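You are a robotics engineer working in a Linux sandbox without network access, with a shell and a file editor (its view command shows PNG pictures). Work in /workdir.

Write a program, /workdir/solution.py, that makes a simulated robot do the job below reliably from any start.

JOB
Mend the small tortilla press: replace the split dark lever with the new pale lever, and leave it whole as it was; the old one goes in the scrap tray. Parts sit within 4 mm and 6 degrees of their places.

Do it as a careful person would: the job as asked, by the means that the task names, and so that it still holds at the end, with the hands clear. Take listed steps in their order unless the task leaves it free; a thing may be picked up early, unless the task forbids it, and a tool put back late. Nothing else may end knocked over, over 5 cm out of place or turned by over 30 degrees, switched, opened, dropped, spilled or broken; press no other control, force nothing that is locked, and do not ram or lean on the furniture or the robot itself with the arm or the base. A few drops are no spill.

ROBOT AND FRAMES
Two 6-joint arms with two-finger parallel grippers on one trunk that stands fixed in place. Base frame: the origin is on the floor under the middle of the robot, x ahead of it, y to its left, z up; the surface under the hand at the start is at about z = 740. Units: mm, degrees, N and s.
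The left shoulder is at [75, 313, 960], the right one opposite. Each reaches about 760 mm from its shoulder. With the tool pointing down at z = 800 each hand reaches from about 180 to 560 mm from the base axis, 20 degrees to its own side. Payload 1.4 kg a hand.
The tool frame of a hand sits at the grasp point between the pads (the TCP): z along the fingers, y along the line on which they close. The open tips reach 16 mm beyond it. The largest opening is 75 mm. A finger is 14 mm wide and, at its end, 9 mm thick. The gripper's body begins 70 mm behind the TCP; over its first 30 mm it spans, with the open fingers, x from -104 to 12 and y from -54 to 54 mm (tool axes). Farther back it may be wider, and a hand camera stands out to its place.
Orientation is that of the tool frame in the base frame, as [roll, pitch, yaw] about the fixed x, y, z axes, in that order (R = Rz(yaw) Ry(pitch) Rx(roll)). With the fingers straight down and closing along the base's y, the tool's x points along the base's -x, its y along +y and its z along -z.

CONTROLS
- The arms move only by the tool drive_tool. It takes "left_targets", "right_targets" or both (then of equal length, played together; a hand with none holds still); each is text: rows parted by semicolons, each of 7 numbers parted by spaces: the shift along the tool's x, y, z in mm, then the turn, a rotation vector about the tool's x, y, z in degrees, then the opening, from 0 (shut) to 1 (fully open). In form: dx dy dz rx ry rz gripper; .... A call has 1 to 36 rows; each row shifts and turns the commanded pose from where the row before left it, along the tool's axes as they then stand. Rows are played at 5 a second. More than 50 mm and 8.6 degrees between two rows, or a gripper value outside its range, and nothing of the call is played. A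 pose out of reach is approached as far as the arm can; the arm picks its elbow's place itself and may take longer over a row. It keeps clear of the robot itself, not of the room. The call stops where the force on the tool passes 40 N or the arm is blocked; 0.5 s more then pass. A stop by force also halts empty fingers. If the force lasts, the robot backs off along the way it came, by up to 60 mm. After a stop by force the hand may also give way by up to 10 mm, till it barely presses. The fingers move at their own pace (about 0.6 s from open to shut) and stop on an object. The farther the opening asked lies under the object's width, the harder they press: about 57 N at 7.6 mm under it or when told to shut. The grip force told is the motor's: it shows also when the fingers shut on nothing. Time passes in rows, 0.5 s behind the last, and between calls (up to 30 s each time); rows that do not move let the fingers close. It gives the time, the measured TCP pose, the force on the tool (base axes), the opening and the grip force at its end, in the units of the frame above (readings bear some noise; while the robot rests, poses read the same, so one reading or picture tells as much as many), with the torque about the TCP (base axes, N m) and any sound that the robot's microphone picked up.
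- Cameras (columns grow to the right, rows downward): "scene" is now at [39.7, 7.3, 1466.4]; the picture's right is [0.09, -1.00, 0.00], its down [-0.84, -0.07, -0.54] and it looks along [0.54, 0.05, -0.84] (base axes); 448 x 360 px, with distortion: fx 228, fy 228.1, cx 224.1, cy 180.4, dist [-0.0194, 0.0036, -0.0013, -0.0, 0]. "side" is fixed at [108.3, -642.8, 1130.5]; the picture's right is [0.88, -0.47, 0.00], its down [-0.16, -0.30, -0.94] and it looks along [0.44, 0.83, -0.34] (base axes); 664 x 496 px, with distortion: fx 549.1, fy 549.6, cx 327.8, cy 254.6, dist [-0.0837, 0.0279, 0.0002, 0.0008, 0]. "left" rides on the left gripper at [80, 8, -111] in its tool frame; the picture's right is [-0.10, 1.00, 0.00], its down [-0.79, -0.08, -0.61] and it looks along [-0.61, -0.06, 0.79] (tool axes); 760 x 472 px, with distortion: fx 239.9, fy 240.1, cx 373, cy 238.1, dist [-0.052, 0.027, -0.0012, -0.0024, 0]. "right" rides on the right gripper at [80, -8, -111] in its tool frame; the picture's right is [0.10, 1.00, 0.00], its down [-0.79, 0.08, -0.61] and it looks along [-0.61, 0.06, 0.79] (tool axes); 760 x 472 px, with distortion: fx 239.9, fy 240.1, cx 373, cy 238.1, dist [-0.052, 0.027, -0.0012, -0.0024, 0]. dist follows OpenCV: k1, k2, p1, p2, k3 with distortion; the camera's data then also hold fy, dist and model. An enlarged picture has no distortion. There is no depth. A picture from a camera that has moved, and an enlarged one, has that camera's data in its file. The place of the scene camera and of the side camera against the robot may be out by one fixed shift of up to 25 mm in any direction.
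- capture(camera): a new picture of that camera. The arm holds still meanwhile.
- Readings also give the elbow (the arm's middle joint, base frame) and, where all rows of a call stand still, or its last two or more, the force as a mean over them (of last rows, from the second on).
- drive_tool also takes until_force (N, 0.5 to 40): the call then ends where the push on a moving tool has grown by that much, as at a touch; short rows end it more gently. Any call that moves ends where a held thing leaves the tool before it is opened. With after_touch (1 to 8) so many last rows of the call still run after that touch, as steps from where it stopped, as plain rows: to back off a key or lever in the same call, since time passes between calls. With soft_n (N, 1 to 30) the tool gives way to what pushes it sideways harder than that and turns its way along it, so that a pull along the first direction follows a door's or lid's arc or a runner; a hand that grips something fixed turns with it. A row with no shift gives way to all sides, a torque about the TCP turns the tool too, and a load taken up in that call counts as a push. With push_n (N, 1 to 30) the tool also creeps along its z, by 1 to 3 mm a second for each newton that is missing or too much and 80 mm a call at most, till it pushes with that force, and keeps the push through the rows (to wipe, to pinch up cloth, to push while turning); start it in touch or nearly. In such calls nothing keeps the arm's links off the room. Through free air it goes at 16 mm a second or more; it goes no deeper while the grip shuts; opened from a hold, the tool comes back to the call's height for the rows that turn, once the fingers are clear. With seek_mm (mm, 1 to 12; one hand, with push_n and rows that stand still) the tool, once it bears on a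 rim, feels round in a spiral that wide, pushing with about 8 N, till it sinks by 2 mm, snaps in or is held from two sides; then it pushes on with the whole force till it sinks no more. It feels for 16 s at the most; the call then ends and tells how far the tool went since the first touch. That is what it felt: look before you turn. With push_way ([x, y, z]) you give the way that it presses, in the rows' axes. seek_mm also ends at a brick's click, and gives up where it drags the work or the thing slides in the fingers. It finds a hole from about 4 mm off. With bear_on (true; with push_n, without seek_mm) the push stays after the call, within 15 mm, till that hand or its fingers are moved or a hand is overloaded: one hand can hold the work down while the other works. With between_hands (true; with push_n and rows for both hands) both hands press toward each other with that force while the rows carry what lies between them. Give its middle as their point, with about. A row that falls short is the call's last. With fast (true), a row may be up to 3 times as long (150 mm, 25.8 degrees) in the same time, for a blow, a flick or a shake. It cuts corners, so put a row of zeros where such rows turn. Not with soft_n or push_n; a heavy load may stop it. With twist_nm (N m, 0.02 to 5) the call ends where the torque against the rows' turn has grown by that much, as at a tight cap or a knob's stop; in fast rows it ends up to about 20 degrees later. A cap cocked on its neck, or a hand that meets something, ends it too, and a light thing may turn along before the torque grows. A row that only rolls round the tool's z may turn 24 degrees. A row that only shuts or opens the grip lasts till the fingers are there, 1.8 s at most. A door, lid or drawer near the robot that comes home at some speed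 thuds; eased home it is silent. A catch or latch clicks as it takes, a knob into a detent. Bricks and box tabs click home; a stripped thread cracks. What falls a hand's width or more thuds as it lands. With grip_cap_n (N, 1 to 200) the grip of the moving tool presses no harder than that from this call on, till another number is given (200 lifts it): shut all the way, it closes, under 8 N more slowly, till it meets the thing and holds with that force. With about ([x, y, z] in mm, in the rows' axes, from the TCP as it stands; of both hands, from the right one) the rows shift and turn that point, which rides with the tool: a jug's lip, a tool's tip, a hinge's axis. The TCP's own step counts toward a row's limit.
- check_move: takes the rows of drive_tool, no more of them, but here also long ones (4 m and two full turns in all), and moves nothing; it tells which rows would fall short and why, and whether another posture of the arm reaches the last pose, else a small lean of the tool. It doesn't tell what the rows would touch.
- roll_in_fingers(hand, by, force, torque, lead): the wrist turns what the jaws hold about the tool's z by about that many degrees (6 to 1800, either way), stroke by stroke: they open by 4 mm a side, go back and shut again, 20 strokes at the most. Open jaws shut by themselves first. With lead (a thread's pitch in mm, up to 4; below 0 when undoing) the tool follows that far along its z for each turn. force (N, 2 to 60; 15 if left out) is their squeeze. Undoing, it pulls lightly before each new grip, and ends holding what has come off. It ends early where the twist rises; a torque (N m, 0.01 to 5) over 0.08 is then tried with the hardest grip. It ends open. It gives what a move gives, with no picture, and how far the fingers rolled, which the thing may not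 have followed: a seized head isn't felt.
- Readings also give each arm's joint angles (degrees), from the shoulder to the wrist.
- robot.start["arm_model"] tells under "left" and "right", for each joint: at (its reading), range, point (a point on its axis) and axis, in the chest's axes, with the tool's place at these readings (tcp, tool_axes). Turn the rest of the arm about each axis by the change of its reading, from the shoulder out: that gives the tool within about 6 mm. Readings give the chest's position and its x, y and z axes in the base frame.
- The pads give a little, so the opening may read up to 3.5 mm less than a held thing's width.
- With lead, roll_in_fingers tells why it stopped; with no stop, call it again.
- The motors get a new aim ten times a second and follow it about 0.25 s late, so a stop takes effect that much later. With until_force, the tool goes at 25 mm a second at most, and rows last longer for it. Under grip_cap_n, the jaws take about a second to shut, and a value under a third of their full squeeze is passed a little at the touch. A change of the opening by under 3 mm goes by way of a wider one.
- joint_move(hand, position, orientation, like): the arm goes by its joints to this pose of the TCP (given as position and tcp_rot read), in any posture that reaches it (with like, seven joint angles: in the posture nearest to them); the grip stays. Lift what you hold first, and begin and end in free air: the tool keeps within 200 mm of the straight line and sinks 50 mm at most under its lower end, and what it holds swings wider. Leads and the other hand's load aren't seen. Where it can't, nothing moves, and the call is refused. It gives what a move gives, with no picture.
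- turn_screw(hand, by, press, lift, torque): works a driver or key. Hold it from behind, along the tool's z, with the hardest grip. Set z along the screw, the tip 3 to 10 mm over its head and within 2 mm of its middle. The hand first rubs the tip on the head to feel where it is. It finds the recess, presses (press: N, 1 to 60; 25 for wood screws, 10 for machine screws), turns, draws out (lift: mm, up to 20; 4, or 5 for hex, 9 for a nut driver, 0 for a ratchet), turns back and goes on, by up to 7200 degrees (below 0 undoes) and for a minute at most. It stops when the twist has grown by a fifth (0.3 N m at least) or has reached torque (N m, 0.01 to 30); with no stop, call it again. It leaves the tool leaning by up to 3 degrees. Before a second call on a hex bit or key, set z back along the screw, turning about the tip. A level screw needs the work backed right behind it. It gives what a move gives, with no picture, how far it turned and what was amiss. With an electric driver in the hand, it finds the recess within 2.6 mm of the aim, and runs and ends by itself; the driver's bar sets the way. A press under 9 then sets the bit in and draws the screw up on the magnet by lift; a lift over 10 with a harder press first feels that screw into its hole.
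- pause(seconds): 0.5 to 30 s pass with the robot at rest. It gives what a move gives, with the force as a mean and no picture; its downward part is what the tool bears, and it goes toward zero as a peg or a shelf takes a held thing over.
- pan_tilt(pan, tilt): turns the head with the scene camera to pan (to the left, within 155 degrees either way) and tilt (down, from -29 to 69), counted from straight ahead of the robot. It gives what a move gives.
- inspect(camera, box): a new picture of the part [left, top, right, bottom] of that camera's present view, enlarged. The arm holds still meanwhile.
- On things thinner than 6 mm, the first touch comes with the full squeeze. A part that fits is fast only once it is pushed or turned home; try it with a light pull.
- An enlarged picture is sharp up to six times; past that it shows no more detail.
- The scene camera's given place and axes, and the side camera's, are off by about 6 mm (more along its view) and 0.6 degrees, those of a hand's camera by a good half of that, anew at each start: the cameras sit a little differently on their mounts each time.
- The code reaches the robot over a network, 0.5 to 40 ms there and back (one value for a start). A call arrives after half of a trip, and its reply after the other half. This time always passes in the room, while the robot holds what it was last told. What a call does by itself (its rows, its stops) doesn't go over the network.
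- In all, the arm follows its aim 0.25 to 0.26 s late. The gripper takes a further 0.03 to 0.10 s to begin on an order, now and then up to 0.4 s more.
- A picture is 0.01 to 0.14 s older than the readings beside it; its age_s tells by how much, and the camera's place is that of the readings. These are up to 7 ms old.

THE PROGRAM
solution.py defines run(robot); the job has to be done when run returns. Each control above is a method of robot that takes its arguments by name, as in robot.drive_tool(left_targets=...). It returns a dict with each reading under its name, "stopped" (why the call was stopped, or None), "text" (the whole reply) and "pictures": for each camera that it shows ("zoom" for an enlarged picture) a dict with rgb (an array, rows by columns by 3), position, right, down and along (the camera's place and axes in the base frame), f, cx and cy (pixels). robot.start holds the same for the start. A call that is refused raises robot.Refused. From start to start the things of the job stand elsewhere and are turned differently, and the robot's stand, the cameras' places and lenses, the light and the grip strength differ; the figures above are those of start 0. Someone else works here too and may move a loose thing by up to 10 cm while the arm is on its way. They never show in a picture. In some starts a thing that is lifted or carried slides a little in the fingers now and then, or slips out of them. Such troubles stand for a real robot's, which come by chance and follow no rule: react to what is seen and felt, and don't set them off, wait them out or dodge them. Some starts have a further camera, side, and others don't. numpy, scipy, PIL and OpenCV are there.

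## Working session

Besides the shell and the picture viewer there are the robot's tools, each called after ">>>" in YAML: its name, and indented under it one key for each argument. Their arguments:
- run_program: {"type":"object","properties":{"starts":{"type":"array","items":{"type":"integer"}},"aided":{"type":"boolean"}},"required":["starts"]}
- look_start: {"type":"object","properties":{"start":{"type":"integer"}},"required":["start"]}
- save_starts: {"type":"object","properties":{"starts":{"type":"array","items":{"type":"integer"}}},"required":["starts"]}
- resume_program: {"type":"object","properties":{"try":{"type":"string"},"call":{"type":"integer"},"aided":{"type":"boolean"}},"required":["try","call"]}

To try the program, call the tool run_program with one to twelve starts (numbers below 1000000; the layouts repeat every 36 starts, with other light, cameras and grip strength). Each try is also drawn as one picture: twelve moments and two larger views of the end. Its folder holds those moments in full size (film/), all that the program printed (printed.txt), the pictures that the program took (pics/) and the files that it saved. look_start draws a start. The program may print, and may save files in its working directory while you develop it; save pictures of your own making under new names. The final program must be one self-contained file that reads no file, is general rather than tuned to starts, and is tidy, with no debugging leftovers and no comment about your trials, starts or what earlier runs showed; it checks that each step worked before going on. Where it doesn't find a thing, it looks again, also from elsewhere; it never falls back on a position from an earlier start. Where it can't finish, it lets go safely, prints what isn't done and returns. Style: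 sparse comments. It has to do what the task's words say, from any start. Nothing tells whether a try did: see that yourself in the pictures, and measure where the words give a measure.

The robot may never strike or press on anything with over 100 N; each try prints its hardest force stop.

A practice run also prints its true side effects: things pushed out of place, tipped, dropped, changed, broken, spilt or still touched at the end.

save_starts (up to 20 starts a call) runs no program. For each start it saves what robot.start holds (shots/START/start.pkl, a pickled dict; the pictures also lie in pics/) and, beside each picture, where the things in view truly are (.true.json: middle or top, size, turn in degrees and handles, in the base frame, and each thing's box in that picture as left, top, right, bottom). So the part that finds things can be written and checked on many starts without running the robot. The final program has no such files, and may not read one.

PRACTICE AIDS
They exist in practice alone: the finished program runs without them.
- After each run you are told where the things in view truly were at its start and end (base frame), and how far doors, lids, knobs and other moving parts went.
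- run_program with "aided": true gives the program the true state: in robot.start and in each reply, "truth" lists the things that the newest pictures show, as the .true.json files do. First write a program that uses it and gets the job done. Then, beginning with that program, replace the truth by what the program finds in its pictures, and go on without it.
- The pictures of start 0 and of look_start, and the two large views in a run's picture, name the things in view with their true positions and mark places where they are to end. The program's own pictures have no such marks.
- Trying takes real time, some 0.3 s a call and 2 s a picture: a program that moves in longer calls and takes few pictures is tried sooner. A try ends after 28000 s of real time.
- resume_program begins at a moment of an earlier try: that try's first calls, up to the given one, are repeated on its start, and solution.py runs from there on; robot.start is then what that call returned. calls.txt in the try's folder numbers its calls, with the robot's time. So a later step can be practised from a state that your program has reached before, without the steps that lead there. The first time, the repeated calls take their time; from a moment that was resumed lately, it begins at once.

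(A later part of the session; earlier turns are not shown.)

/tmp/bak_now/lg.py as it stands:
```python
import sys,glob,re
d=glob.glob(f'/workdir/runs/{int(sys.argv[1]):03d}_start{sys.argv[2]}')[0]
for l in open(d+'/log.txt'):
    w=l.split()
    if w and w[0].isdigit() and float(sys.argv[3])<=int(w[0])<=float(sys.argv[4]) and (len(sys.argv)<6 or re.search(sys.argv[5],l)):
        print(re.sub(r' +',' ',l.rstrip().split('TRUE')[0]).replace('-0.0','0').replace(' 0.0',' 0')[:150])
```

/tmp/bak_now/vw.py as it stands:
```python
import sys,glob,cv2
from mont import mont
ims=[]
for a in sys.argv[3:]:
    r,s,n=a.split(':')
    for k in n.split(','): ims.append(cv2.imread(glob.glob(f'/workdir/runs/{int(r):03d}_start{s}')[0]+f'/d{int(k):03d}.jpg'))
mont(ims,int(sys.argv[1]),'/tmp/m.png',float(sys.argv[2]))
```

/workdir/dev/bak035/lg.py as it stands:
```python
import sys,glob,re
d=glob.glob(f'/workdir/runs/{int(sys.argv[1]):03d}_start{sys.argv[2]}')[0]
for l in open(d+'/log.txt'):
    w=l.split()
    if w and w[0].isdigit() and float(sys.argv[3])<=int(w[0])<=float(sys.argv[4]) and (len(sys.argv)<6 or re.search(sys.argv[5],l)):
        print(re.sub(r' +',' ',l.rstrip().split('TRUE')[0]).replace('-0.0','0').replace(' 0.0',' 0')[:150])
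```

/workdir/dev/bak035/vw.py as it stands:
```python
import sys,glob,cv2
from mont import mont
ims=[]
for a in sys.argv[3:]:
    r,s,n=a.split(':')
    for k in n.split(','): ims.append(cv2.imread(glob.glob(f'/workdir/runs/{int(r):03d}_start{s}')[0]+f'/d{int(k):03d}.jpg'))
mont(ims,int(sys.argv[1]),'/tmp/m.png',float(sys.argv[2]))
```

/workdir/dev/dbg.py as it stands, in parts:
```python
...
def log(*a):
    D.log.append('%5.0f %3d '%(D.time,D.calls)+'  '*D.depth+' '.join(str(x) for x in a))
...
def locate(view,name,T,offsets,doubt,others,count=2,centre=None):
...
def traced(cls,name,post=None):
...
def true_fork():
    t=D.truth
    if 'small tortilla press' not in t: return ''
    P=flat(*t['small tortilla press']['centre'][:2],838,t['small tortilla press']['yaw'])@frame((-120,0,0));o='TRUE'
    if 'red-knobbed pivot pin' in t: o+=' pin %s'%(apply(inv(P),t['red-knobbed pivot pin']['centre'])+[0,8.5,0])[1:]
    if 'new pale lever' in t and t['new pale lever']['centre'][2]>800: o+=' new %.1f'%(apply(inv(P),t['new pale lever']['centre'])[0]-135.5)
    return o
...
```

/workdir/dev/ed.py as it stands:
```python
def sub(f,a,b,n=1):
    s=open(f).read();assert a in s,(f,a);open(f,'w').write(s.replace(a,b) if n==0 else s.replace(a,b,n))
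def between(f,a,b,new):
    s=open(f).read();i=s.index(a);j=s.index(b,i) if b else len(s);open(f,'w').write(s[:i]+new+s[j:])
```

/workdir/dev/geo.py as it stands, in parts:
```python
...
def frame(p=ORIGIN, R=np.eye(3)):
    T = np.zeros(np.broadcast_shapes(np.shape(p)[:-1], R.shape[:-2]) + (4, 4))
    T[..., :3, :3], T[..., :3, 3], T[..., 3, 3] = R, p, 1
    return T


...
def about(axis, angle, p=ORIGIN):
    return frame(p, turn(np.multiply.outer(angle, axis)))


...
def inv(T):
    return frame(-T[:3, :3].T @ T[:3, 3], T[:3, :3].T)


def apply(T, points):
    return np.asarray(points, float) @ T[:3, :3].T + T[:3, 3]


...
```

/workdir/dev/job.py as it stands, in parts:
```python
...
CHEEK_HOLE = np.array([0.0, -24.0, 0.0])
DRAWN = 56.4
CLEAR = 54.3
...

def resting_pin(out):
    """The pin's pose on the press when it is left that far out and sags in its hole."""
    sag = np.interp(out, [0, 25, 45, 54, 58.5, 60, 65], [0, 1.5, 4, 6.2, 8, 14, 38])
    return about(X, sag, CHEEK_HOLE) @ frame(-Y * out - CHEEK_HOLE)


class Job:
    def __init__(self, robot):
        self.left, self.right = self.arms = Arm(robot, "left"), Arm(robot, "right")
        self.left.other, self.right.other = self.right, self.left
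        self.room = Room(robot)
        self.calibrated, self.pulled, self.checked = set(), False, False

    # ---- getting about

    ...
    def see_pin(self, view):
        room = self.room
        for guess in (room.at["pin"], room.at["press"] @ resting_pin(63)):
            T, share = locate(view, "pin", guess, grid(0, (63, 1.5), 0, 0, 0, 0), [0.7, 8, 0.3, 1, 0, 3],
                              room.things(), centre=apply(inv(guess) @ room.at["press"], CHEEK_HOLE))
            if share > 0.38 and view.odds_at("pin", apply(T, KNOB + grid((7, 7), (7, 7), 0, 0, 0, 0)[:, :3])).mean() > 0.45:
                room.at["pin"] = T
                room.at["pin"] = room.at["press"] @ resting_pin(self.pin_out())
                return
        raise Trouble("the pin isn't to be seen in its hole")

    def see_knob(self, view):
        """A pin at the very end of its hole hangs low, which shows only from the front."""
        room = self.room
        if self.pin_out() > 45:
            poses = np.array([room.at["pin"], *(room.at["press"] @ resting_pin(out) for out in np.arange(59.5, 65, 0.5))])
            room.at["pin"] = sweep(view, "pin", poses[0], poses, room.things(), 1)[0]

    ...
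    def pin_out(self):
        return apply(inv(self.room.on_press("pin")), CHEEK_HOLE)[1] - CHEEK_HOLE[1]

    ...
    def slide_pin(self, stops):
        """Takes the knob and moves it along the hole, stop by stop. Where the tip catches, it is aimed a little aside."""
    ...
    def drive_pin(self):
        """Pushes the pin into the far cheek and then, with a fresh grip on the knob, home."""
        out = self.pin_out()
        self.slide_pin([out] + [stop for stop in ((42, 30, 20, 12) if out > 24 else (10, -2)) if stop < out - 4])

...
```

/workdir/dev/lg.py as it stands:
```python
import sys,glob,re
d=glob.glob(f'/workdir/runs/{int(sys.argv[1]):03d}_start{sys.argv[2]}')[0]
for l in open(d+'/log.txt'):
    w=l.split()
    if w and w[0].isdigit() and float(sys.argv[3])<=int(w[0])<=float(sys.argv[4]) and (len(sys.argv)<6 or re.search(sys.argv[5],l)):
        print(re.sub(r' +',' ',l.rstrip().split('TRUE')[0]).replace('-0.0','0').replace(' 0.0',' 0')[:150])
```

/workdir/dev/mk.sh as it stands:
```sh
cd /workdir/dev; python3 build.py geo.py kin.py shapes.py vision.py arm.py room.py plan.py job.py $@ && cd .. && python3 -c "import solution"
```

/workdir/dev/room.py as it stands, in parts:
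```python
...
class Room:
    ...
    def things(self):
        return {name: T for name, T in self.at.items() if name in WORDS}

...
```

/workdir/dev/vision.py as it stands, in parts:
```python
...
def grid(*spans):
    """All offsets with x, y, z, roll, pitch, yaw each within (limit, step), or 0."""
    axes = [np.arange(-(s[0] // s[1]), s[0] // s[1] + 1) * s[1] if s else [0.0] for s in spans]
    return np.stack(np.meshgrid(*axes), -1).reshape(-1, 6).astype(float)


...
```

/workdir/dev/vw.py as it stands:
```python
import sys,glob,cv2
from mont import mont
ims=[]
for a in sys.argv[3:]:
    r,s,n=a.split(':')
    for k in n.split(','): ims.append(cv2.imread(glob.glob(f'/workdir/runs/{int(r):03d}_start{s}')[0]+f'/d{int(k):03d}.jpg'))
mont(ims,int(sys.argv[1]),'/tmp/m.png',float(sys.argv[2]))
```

>>> resume_program:
  try: "047_start215"
  call: 262
  aided: true

```text
start 215: the program ran to its end; ended at 1008 s after 202 calls; force stops 0; side effects: none; picture: runs/051_start215/film.png
truly, at the start (base frame, mm): small tortilla press middle [357.0, 62.0, 798.0], turned -83.0 degrees; new pale lever middle [351.0, -132.0, 754.0], turned -5.0 degrees; red-knobbed pivot pin middle [334.0, 180.0, 838.0], turned -83.0 degrees; split dark lever middle [359.0, 47.0, 838.0], turned -83.0 degrees; mend tray top [362.0, -250.0, 744.0], turned -90.0 degrees; small tortilla press lid middle [354.0, 70.0, 797.0], turned to -0.0 degrees (shut 0.0, open 105.0); scrap tray middle [362.0, -250.0, 757.0], turned -90.0 degrees; leaflet middle [695.0, 48.0, 873.0], turned -85.0 degrees
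truly, at the end (base frame, mm): small tortilla press middle [357.0, 62.0, 798.0], turned -83.0 degrees; new pale lever middle [359.0, 45.0, 838.0], turned -83.0 degrees; red-knobbed pivot pin middle [276.0, 173.0, 815.0], turned -77.0 degrees; split dark lever middle [359.0, -244.0, 758.0], turned 180.0 degrees; mend tray top [362.0, -250.0, 744.0], turned -90.0 degrees; scrap tray middle [362.0, -250.0, 757.0], turned -90.0 degrees
truly, parts that move: small tortilla press lid turns from 0 (shut) to 105 (open) degrees: -0 at the start, -0 to -0 on the way, -0 at the end
t559 grasp_knob Setback: the left arm fell short: out of reach.
t599 grasp_knob Setback: the press was moved.
t645 grasp_knob Setback: the left arm fell short: out of reach.
t682 grasp_knob Setback: the left arm fell short: out of reach.
t717 grasp_knob Setback: the left arm fell short: out of reach.
t756 grasp_knob Setback: the left arm fell short: out of reach.
t793 grasp_knob Setback: the left arm fell short: out of reach.
t834 grasp_knob Setback: the left arm fell short: out of reach.
t872 grasp_knob Setback: the left arm fell short: out of reach.
t908 grasp_knob Setback: the left arm fell short: out of reach.
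t947 grasp_knob Setback: the left arm fell short: out of reach.
t986 grasp_knob Setback: the left arm fell short: out of reach.
Not done: the pale lever isn't seen in its place; the pin isn't seen to be home.
```

>>> resume_program:
  try: "047_start215"
  call: 231
  aided: true

```text
start 215: the program ran to its end; ended at 981 s after 210 calls; force stops 0; side effects: none; picture: runs/052_start215/film.png
truly, at the start (base frame, mm): small tortilla press middle [357.0, 62.0, 798.0], turned -83.0 degrees; new pale lever middle [351.0, -132.0, 754.0], turned -5.0 degrees; red-knobbed pivot pin middle [334.0, 180.0, 838.0], turned -83.0 degrees; split dark lever middle [359.0, 47.0, 838.0], turned -83.0 degrees; mend tray top [362.0, -250.0, 744.0], turned -90.0 degrees; small tortilla press lid middle [354.0, 70.0, 797.0], turned to -0.0 degrees (shut 0.0, open 105.0); scrap tray middle [362.0, -250.0, 757.0], turned -90.0 degrees; leaflet middle [695.0, 48.0, 873.0], turned -85.0 degrees
truly, at the end (base frame, mm): small tortilla press middle [357.0, 62.0, 798.0], turned -83.0 degrees; new pale lever middle [359.0, 45.0, 838.0], turned -83.0 degrees; red-knobbed pivot pin middle [276.0, 173.0, 815.0], turned -77.0 degrees; split dark lever middle [359.0, -244.0, 758.0], turned 180.0 degrees; mend tray top [362.0, -250.0, 744.0], turned -90.0 degrees; scrap tray middle [362.0, -250.0, 757.0], turned -90.0 degrees
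truly, parts that move: small tortilla press lid turns from 0 (shut) to 105 (open) degrees: -0 at the start, -0 to -0 on the way, -0 at the end
t505 grasp_knob Setback: the left arm fell short: out of reach.
t549 grasp_knob Setback: the left arm fell short: out of reach.
t591 grasp_knob Setback: the left arm fell short: out of reach.
t628 grasp_knob Setback: the press isn't where it was.
t669 grasp_knob Setback: the left arm fell short: out of reach.
t710 grasp_knob Setback: the left arm fell short: out of reach.
t754 grasp_knob Setback: the left arm fell short: out of reach.
t797 grasp_knob Setback: the left arm fell short: out of reach.
t836 grasp_knob Setback: the left arm fell short: out of reach.
t876 grasp_knob Setback: the left arm fell short: out of reach.
t915 grasp_knob Setback: the left arm fell short: out of reach.
t957 grasp_knob Setback: the left arm fell short: out of reach.
Not done: the pale lever isn't seen in its place; the pin isn't seen to be home.
```

```bash
cd /workdir/dev; sed -i 's/^DRAWN = 56.4/DRAWN = 56.2/' job.py; cat > e16.py <<'E'
from dbg import *
# forced: the pin is drawn too far and left so
_dp=Job.draw_pin
def _d(self):
    global DRAWN,LOOSE,CLEAR
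    if LOOSE<90:
        DRAWN,LOOSE,CLEAR=59.8,99,45
        try: _dp(self)
        finally: DRAWN=56.2
    else: _dp(self)
Job.draw_pin=_d
traced(Job,'see_knob',lambda j,r,v:log('knob out %.1f'%j.pin_out(),true_fork()))
E
sh mk.sh dbg.py e16.py
```

```text
(no output)
```

>>> run_program:
  starts: [216,217,218,219]
  aided: true

```text
start 216: the program ran to its end; ended at 439 s after 253 calls; force stops 0; side effects: none; picture: runs/053_start216/film.png
truly, at the start (base frame, mm): small tortilla press middle [483.0, 148.0, 798.0], turned -110.0 degrees; new pale lever middle [479.0, -69.0, 754.0], turned -178.0 degrees; red-knobbed pivot pin middle [517.0, 264.0, 838.0], turned -111.0 degrees; split dark lever middle [477.0, 134.0, 838.0], turned -110.0 degrees; mend tray top [462.0, -200.0, 744.0], turned -90.0 degrees; small tortilla press lid middle [484.0, 156.0, 797.0], turned to -0.0 degrees (shut 0.0, open 105.0); scrap tray middle [462.0, -200.0, 757.0], turned -90.0 degrees
truly, at the end (base frame, mm): small tortilla press middle [483.0, 148.0, 798.0], turned -110.0 degrees; new pale lever middle [477.0, 134.0, 838.0], turned -111.0 degrees; red-knobbed pivot pin middle [517.0, 263.0, 838.0], turned -111.0 degrees; split dark lever middle [465.0, -202.0, 758.0], turned 179.0 degrees; mend tray top [462.0, -200.0, 744.0], turned -90.0 degrees; scrap tray middle [462.0, -200.0, 757.0], turned -90.0 degrees
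truly, parts that move: small tortilla press lid turns from 0 (shut) to 105 (open) degrees: -0 at the start, -0 to -0 on the way, -0 at the end
Done: the pale lever is pinned in the press and the dark one lies in the scrap tray.

start 217: the program ran to its end; ended at 380 s after 163 calls; force stops 0; side effects: none; picture: runs/053_start217/film.png
truly, at the start (base frame, mm): small tortilla press middle [545.0, 126.0, 798.0], turned -54.0 degrees; new pale lever middle [547.0, -87.0, 754.0], turned -2.0 degrees; red-knobbed pivot pin middle [467.0, 218.0, 838.0], turned -54.0 degrees; split dark lever middle [554.0, 114.0, 838.0], turned -54.0 degrees; mend tray top [512.0, -200.0, 744.0], turned -90.0 degrees; scrap tray middle [512.0, -200.0, 757.0], turned -90.0 degrees; small tortilla press lid middle [538.0, 132.0, 797.0], turned to -0.0 degrees (shut 0.0, open 105.0)
truly, at the end (base frame, mm): small tortilla press middle [545.0, 126.0, 798.0], turned -54.0 degrees; new pale lever middle [547.0, -87.0, 754.0], turned -2.0 degrees; red-knobbed pivot pin middle [419.0, 183.0, 831.0], turned -52.0 degrees; split dark lever middle [554.0, 114.0, 838.0], turned -53.0 degrees; mend tray top [512.0, -200.0, 744.0], turned -90.0 degrees; scrap tray middle [512.0, -200.0, 757.0], turned -90.0 degrees
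truly, parts that move: small tortilla press lid turns from 0 (shut) to 105 (open) degrees: -0 at the start, -0 to -0 on the way, -0 at the end
t93 see_pin Setback: the pin isn't to be seen in its hole.
t119 see_pin Setback: the pin isn't to be seen in its hole.
t142 see_pin Setback: the pin isn't to be seen in its hole.
t168 see_pin Setback: the pin isn't to be seen in its hole.
t191 see_pin Setback: the pin isn't to be seen in its hole.
t215 see_pin Setback: the pin isn't to be seen in its hole.
t241 see_pin Setback: the pin isn't to be seen in its hole.
t264 see_pin Setback: the pin isn't to be seen in its hole.
t287 see_pin Setback: the pin isn't to be seen in its hole.
t310 see_pin Setback: the pin isn't to be seen in its hole.
t339 see_pin Setback: the pin isn't to be seen in its hole.
t362 see_pin Setback: the pin isn't to be seen in its hole.
Not done: the dark lever isn't seen in the scrap tray; the pale lever isn't seen in its place; the pin isn't seen to be home.

start 218: the program ran to its end; ended at 498 s after 286 calls; force stops 0; side effects: none; picture: runs/053_start218/film.png
truly, at the start (base frame, mm): small tortilla press middle [336.0, 95.0, 798.0], turned -125.0 degrees; new pale lever middle [329.0, -152.0, 754.0], turned -4.0 degrees; red-knobbed pivot pin middle [398.0, 198.0, 838.0], turned -125.0 degrees; split dark lever middle [327.0, 83.0, 838.0], turned -125.0 degrees; mend tray top [362.0, -250.0, 744.0], turned -90.0 degrees; small tortilla press lid middle [339.0, 103.0, 797.0], turned to -0.0 degrees (shut 0.0, open 105.0); scrap tray middle [362.0, -250.0, 757.0], turned -90.0 degrees; leaflet middle [655.0, 66.0, 873.0], turned -88.0 degrees
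truly, at the end (base frame, mm): small tortilla press middle [336.0, 95.0, 798.0], turned -125.0 degrees; new pale lever middle [326.0, 83.0, 838.0], turned -126.0 degrees; red-knobbed pivot pin middle [399.0, 198.0, 838.0], turned -125.0 degrees; split dark lever middle [361.0, -251.0, 758.0], turned -180.0 degrees; mend tray top [362.0, -250.0, 744.0], turned -90.0 degrees; scrap tray middle [362.0, -250.0, 757.0], turned -90.0 degrees; small tortilla press lid middle [339.0, 103.0, 797.0], turned to -0.0 degrees (shut 0.0, open 105.0)
truly, parts that move: small tortilla press lid turns from 0 (shut) to 105 (open) degrees: -0 at the start, -0 to -0 on the way, -0 at the end
t308 see_pin Setback: the pin isn't to be seen in its hole.
Done: the pale lever is pinned in the press and the dark one lies in the scrap tray.

start 219: the program ran to its end; ended at 505 s after 295 calls; force stops 0; side effects: none; picture: runs/053_start219/film.png
truly, at the start (base frame, mm): small tortilla press middle [461.0, 182.0, 798.0], turned -111.0 degrees; new pale lever middle [457.0, -48.0, 754.0], turned 3.0 degrees; red-knobbed pivot pin middle [496.0, 297.0, 838.0], turned -111.0 degrees; split dark lever middle [455.0, 167.0, 838.0], turned -111.0 degrees; mend tray top [462.0, -150.0, 744.0], turned -90.0 degrees; scrap tray middle [462.0, -150.0, 757.0], turned -90.0 degrees; small tortilla press lid middle [462.0, 190.0, 797.0], turned to -0.0 degrees (shut 0.0, open 105.0)
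truly, at the end (base frame, mm): small tortilla press middle [461.0, 182.0, 798.0], turned -111.0 degrees; new pale lever middle [457.0, 166.0, 838.0], turned -111.0 degrees; red-knobbed pivot pin middle [497.0, 296.0, 838.0], turned -111.0 degrees; split dark lever middle [466.0, -147.0, 758.0], turned -180.0 degrees; mend tray top [462.0, -150.0, 744.0], turned -90.0 degrees; small tortilla press lid middle [462.0, 190.0, 797.0], turned to -0.0 degrees (shut 0.0, open 105.0)
truly, parts that move: small tortilla press lid turns from 0 (shut) to 105 (open) degrees: -0 at the start, -0 to -0 on the way, -0 at the end
Done: the pale lever is pinned in the press and the dark one lies in the scrap tray.
```

```bash
cd /workdir/dev; for s in 216 218 219; do grep "fork out\|knob out" ../runs/053_start$s/log.txt | sed 's/  */ /g' | tr '\n' ';' | cut -c1-600; echo; done; python3 lg.py 53 217 80 170 '#.* pin|fork|!!'; python3 lg.py 53 218 280 345 '#.* pin|fork|!!'; n=$(python3 lg.py 53 217 80 130 '#.* pin' | awk '{print substr($3,2)}' | uniq | tr '\n' ',' | sed 's/,$//'); python3 vw.py 2 0.85 53:217:$n
```

```text
 55 21 fork out 0.7 old -0.5 TRUE pin [0.8 0. ]; 62 24 knob out 0.7 TRUE pin [0.8 0. ]; 104 53 fork out 60.9 old -0.4 TRUE pin [-59. -9.]; 301 162 fork out 62.0 new -0.1 TRUE pin [-60. -14.] new -0.3; 309 165 knob out 61.5 TRUE pin [-60. -14.] new -0.3; 388 224 fork out 15.9 new -0.2 TRUE pin [-16. 0.] new -0.3; 396 227 knob out 15.9 TRUE pin [-16. 0.] new -0.3; 425 248 fork out -0.7 new -0.5 TRUE pin [1.1 0. ] new -0.3;

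 58 21 fork out 0.8 old -0.2 TRUE pin [0.2 0. ]; 65 24 knob out 0.8 TRUE pin [0.2 0. ]; 98 46 fork out 60.8 old -0.2 TRUE pin [-57.8 -5. ]; 308 170 fork out 65.6 new 4.1 TRUE pin [-59.2 -8. ] new 4.5; 340 182 fork out 78.8 new 4.0 TRUE pin [-59.2 -8. ] new 4.5; 340 183 fork out 78.9 new 4.0 TRUE pin [-59.2 -8. ] new 4.5; 375 207 fork out 75.9 new -0.1 TRUE pin [-60. -8.] new 0.1; 382 210 knob out 60.0 TRUE pin [-60. -8.] new 0.1; 434 246 fork out 17.0 new -0.3 TRUE pin [-17. 0.] new 0.1; 441 249 knob out 17.0 TRUE pin [-17. 0.] new 0.1; 479 278 fork out 0.8 new -0.4 TRUE pin [1. 0.] new 0.1;

 54 21 fork out 1.3 old -0.6 TRUE pin [-0. 0.]; 61 24 knob out 1.3 TRUE pin [-0. 0.]; 97 48 fork out 64.0 old -0.5 TRUE pin [-59.8 -8. ]; 279 146 fork out 72.7 new 1.4 TRUE pin [-60.2 -15. ] new 2.5; 279 147 fork out 72.6 new -3.7 TRUE pin [-60.2 -15. ] new 2.5; 317 173 fork out 81.4 new 4.7 TRUE pin [-58.9 -19. ] new 5.7; 317 174 fork out 81.7 new 4.7 TRUE pin [-58.9 -19. ] new 5.7; 354 199 fork out 78.2 new 0.3 TRUE pin [-58.9 -20. ] new 1.8; 362 202 knob out 63.0 TRUE pin [-58.9 -20. ] new 1.8; 445 261 fork out 17.8 new -0.8 TRUE pin [-18.1 0. ] new 0.9; 452 264 knob out 17.8 TRUE pin [-18.

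 94 48 #11 pin q0.81 c0.41 d 1.4 -6.3 0.1 -0.1 0 2.3
 94 48 fork out 67.2 old -0.3 
 94 49 #12 pin q0.23 c0.13 d -0.1 -30.0 0 0 0 -0.1
 94 49 #12 pin q0.19 c0.27 d -0.5 -19.5 0 0 0 -0.7
 94 49 !! see_pin Trouble("the pin isn't to be seen in its hole")
 119 58 #15 pin q0.27 c0.16 d -0.4 -24.2 0 0 0 -0.4
 119 58 #15 pin q0.21 c0.31 d -0.8 -13.9 0 0 0 -1.1
 119 58 !! see_pin Trouble("the pin isn't to be seen in its hole")
 142 67 #18 pin q0.28 c0.14 d 0.4 -27.1 0 0 0 0.5
 142 67 #18 pin q0.24 c0.27 d -0.3 -18.3 0 0 0 -0.4
 142 67 !! see_pin Trouble("the pin isn't to be seen in its hole")
 169 78 #21 pin q0.24 c0.14 d -0.5 -26.6 0 0 0 -0.6
 169 78 #21 pin q0.20 c0.30 d -0.8 -14.2 0 0 0 -1.1
 169 78 !! see_pin Trouble("the pin isn't to be seen in its hole")
 308 170 #31 pin q0.77 c0.35 d 1.2 -4.8 0.1 -0.2 0 2.0
 308 170 fork out 65.6 new 4.1 
 308 171 #32 pin q0.18 c0.24 d -0.1 -30.1 0 0 0 -0.1
 308 171 #32 pin q0.37 c0.50 d 0.3 -16.9 0 0 0 0.5
 308 171 !! see_pin Trouble("the pin isn't to be seen in its hole")
 340 182 #35 pin q0.16 c0.24 d -0.4 -28.5 0 0 0 -0.5
 340 182 #35 pin q0.42 c0.51 d 0.4 -15.8 0 0 0 0.5
 340 182 fork out 78.8 new 4.0 
 340 183 #36 pin q0.22 c0.24 d -0.4 -14.9 0 0 0 -0.4
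 340 183 #36 pin q0.39 c0.51 d 0.3 -15.9 0 0 0 0.5
 340 183 fork out 78.9 new 4.0 
```

View /tmp/m.png

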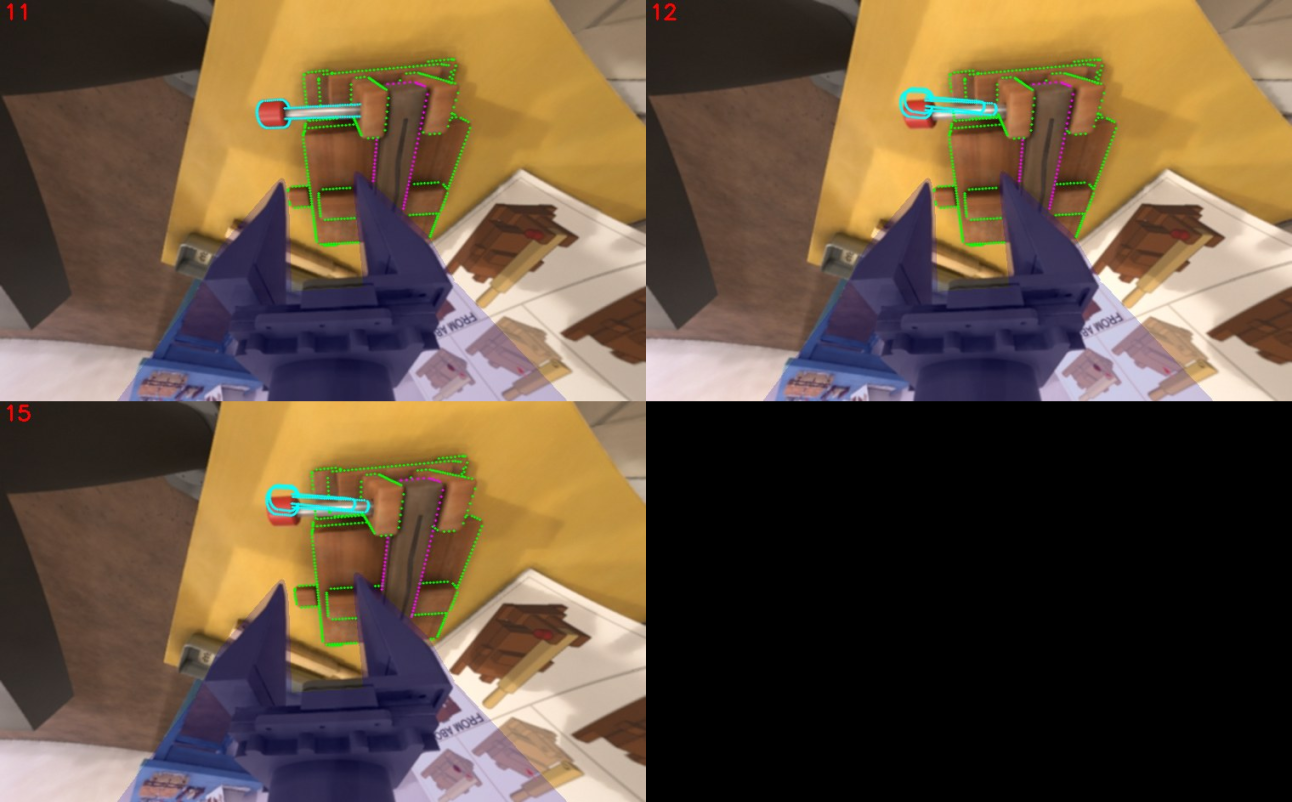

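```bash
cd /workdir/dev; cat > /tmp/ed6.py <<'E'
import sys; sys.path.insert(0,'/workdir/dev')
from ed import *
between('job.py','def resting_pin','class Job','''def resting_pin(out, droop=0.0):
    """The pin's pose on the press when it is left that far out and sags in its hole."""
    sag = np.interp(out, [0, 25, 45, 54, 60], [0, 1.5, 4, 6.2, 8]) + droop
    return about(X, sag, CHEEK_HOLE) @ frame(-Y * out - CHEEK_HOLE)


HANGING_PINS = np.array([resting_pin(59 + droop / 5, droop) for droop in range(3, 31, 3)])


''')
sub('job.py','''        for guess in (room.at["pin"], room.at["press"] @ resting_pin(63)):
            T, share = locate(view, "pin", guess, grid(0, (63, 1.5), 0, 0, 0, 0), [0.7, 8, 0.3, 1, 0, 3],
                              room.things(), centre=apply(inv(guess) @ room.at["press"], CHEEK_HOLE))
''','''        for guess in (resting_pin(self.pin_out()), HANGING_PINS[6]):
            T, share = locate(view, "pin", room.at["press"] @ guess, grid(0, (63, 1.5), 0, 0, 0, 0), [0.7, 8, 0.3, 1, 0, 3],
                              room.things(), centre=apply(inv(guess), CHEEK_HOLE))
''')
sub('job.py','''            poses = np.array([room.at["pin"], *(room.at["press"] @ resting_pin(out) for out in np.arange(59.5, 65, 0.5))])
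''','''            poses = np.array([room.at["pin"], *room.at["press"] @ HANGING_PINS])
''')
sub('job.py','''        self.slide_pin([out] + [stop for stop in''','''        self.slide_pin([min(out, DRAWN - 1)] + [stop for stop in''')
E
python3 /tmp/ed6.py; sh mk.sh dbg.py e16.py
```

```text
(no output)
```

>>> run_program:
  starts: [217,218,219,220]
  aided: true

```text
start 217: the program ran to its end; ended at 389 s after 214 calls; force stops 0; side effects: none; picture: runs/054_start217/film.png
truly, at the start (base frame, mm): small tortilla press middle [545.0, 126.0, 798.0], turned -54.0 degrees; new pale lever middle [547.0, -87.0, 754.0], turned -2.0 degrees; red-knobbed pivot pin middle [467.0, 218.0, 838.0], turned -54.0 degrees; split dark lever middle [554.0, 114.0, 838.0], turned -54.0 degrees; mend tray top [512.0, -200.0, 744.0], turned -90.0 degrees; scrap tray middle [512.0, -200.0, 757.0], turned -90.0 degrees; small tortilla press lid middle [538.0, 132.0, 797.0], turned to -0.0 degrees (shut 0.0, open 105.0)
truly, at the end (base frame, mm): small tortilla press middle [545.0, 126.0, 798.0], turned -54.0 degrees; new pale lever middle [554.0, 114.0, 838.0], turned -54.0 degrees; red-knobbed pivot pin middle [467.0, 218.0, 838.0], turned -53.0 degrees; split dark lever middle [516.0, -201.0, 758.0], turned -179.0 degrees; mend tray top [512.0, -200.0, 744.0], turned -90.0 degrees; scrap tray middle [512.0, -200.0, 757.0], turned -90.0 degrees
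truly, parts that move: small tortilla press lid turns from 0 (shut) to 105 (open) degrees: -0 at the start, -0 to -0 on the way, -0 at the end
Done: the pale lever is pinned in the press and the dark one lies in the scrap tray.

start 218: the program ran to its end; ended at 396 s after 214 calls; force stops 0; side effects: none; picture: runs/054_start218/film.png
truly, at the start (base frame, mm): small tortilla press middle [336.0, 95.0, 798.0], turned -125.0 degrees; new pale lever middle [329.0, -152.0, 754.0], turned -4.0 degrees; red-knobbed pivot pin middle [398.0, 198.0, 838.0], turned -125.0 degrees; split dark lever middle [327.0, 83.0, 838.0], turned -125.0 degrees; mend tray top [362.0, -250.0, 744.0], turned -90.0 degrees; small tortilla press lid middle [339.0, 103.0, 797.0], turned to -0.0 degrees (shut 0.0, open 105.0); scrap tray middle [362.0, -250.0, 757.0], turned -90.0 degrees; leaflet middle [655.0, 66.0, 873.0], turned -88.0 degrees
truly, at the end (base frame, mm): small tortilla press middle [336.0, 95.0, 798.0], turned -125.0 degrees; new pale lever middle [327.0, 83.0, 838.0], turned -125.0 degrees; red-knobbed pivot pin middle [399.0, 198.0, 838.0], turned -125.0 degrees; split dark lever middle [362.0, -252.0, 758.0], turned -180.0 degrees; mend tray top [362.0, -250.0, 744.0], turned -90.0 degrees; scrap tray middle [362.0, -250.0, 757.0], turned -90.0 degrees; small tortilla press lid middle [339.0, 103.0, 797.0], turned to -0.0 degrees (shut 0.0, open 105.0)
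truly, parts that move: small tortilla press lid turns from 0 (shut) to 105 (open) degrees: -0 at the start, -0 to -0 on the way, -0 at the end
Done: the pale lever is pinned in the press and the dark one lies in the scrap tray.

start 219: the program ran to its end; ended at 546 s after 333 calls; force stops 0; side effects: none; picture: runs/054_start219/film.png
truly, at the start (base frame, mm): small tortilla press middle [461.0, 182.0, 798.0], turned -111.0 degrees; new pale lever middle [457.0, -48.0, 754.0], turned 3.0 degrees; red-knobbed pivot pin middle [496.0, 297.0, 838.0], turned -111.0 degrees; split dark lever middle [455.0, 167.0, 838.0], turned -111.0 degrees; mend tray top [462.0, -150.0, 744.0], turned -90.0 degrees; scrap tray middle [462.0, -150.0, 757.0], turned -90.0 degrees; small tortilla press lid middle [462.0, 190.0, 797.0], turned to -0.0 degrees (shut 0.0, open 105.0)
truly, at the end (base frame, mm): small tortilla press middle [461.0, 182.0, 798.0], turned -111.0 degrees; new pale lever middle [455.0, 167.0, 838.0], turned -111.0 degrees; red-knobbed pivot pin middle [497.0, 296.0, 838.0], turned -111.0 degrees; split dark lever middle [464.0, -151.0, 758.0], turned 180.0 degrees; mend tray top [462.0, -150.0, 744.0], turned -90.0 degrees; small tortilla press lid middle [462.0, 190.0, 797.0], turned to -0.0 degrees (shut 0.0, open 105.0)
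truly, parts that move: small tortilla press lid turns from 0 (shut) to 105 (open) degrees: -0 at the start, -0 to -0 on the way, -0 at the end
t452 slide_pin Setback: the pin sticks.
Done: the pale lever is pinned in the press and the dark one lies in the scrap tray.

start 220: the program ran to its end; ended at 431 s after 241 calls; force stops 0; side effects: none; picture: runs/054_start220/film.png
truly, at the start (base frame, mm): small tortilla press middle [450.0, 128.0, 798.0], turned -93.0 degrees; new pale lever middle [344.0, -94.0, 754.0], turned 6.0 degrees; red-knobbed pivot pin middle [448.0, 249.0, 838.0], turned -93.0 degrees; split dark lever middle [450.0, 113.0, 838.0], turned -93.0 degrees; mend tray top [362.0, -250.0, 744.0], turned -90.0 degrees; scrap tray middle [362.0, -250.0, 757.0], turned -90.0 degrees; small tortilla press lid middle [449.0, 137.0, 797.0], turned to -0.0 degrees (shut 0.0, open 105.0)
truly, at the end (base frame, mm): small tortilla press middle [450.0, 129.0, 798.0], turned -93.0 degrees; new pale lever middle [451.0, 113.0, 838.0], turned -93.0 degrees; red-knobbed pivot pin middle [448.0, 249.0, 838.0], turned -93.0 degrees; split dark lever middle [360.0, -250.0, 758.0], turned 180.0 degrees; mend tray top [362.0, -250.0, 744.0], turned -90.0 degrees; scrap tray middle [362.0, -250.0, 757.0], turned -90.0 degrees; small tortilla press lid middle [449.0, 137.0, 797.0], turned to -0.0 degrees (shut 0.0, open 105.0)
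truly, parts that move: small tortilla press lid turns from 0 (shut) to 105 (open) degrees: -0 at the start, -0 to -0 on the way, -0 at the end
Done: the pale lever is pinned in the press and the dark one lies in the scrap tray.
```

```bash
cd /workdir/dev; grep "fork out\|knob out\|!!\|slide_pin\|align" ../runs/054_start219/log.txt | sed 's/  */ /g' | cut -c1-110; python3 lg.py 54 219 370 455 'settle|fingers' | cut -c1-70 | tr '\n' ';'; sh mk.sh dbg.py
```

```text
 54 21 fork out 1.1 old -0.6 TRUE pin [-0. 0.]
 54 21 slide_pin [14, 34, 59.8]
 61 24 knob out 1.1 TRUE pin [-0. 0.]
 96 47 fork out 58.4 old -0.6 TRUE pin [-58.9 -7. ]
 306 171 fork out 57.4 new 3.3 TRUE pin [-59.8 -9. ] new 3.8
 306 171 align
 340 196 fork out 57.0 new -0.6 TRUE pin [-59.8 -10. ] new 0.3
 340 196 slide_pin [55.2, 42, 30, 20, 12]
 348 199 knob out 60.8 TRUE pin [-59.8 -10. ] new 0.3
 453 281 !! slide_pin Trouble('the pin sticks')
 481 293 fork out 22.7 new 0.2 TRUE pin [-22.5 0. ] new 1.6
 481 293 slide_pin [np.float64(22.655104784017436), 10, -2]
 488 296 knob out 22.7 TRUE pin [-22.5 0. ] new 1.6
 529 327 fork out 0.6 new -1.1 TRUE pin [1.3 0. ] new 0.7
 375 215 settle 3.9 [3.8 0.3 0.5] F [-3.1, 0.3, -0.4]; 382 221 settle 5.6 [ 5.4 0.1 -0.5] F [-1.5, 1.7, -1.1]; 389 227 settle 2.3 [ 2.1 -0.3 0.9] F [0.0, -0.3, -0.4]; 396 233 settle 2.8 [2.7 0. 0.3] F [-2.5, 0.5, 0.3]; 402 239 settle 3.1 [ 2.9 -0.4 0.7] F [-2.0, -0.3, -1.7]; 409 245 settle 7.0 [ 6.7 -0.4 -1. ] F [-1.3, 1.5, -0.3]; 416 251 settle 4.6 [ 2.6 -0.4 3.7] F [-1.2, 1.3, -1.0]; 423 257 settle 10.8 [10.4 -1. -0.4] F [-1.6, 1.4, -1.0]; 431 263 settle 2.8 [ 2.6 -0.6 0.7] F [-1.7, 0.5, -1.4]; 439 269 settle 13.9 [12.8 -1.6 -3.7] F [0.1, -0.3, -0.8]; 446 274 settle 2.0 [ 0.5 -0.4 1.9] F [0.1, 0.7, -1.4]; 453 280 settle 8.1 [ 7.7 -1.5 -0.1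] F [-1.2, 1.5, -1.2];
```

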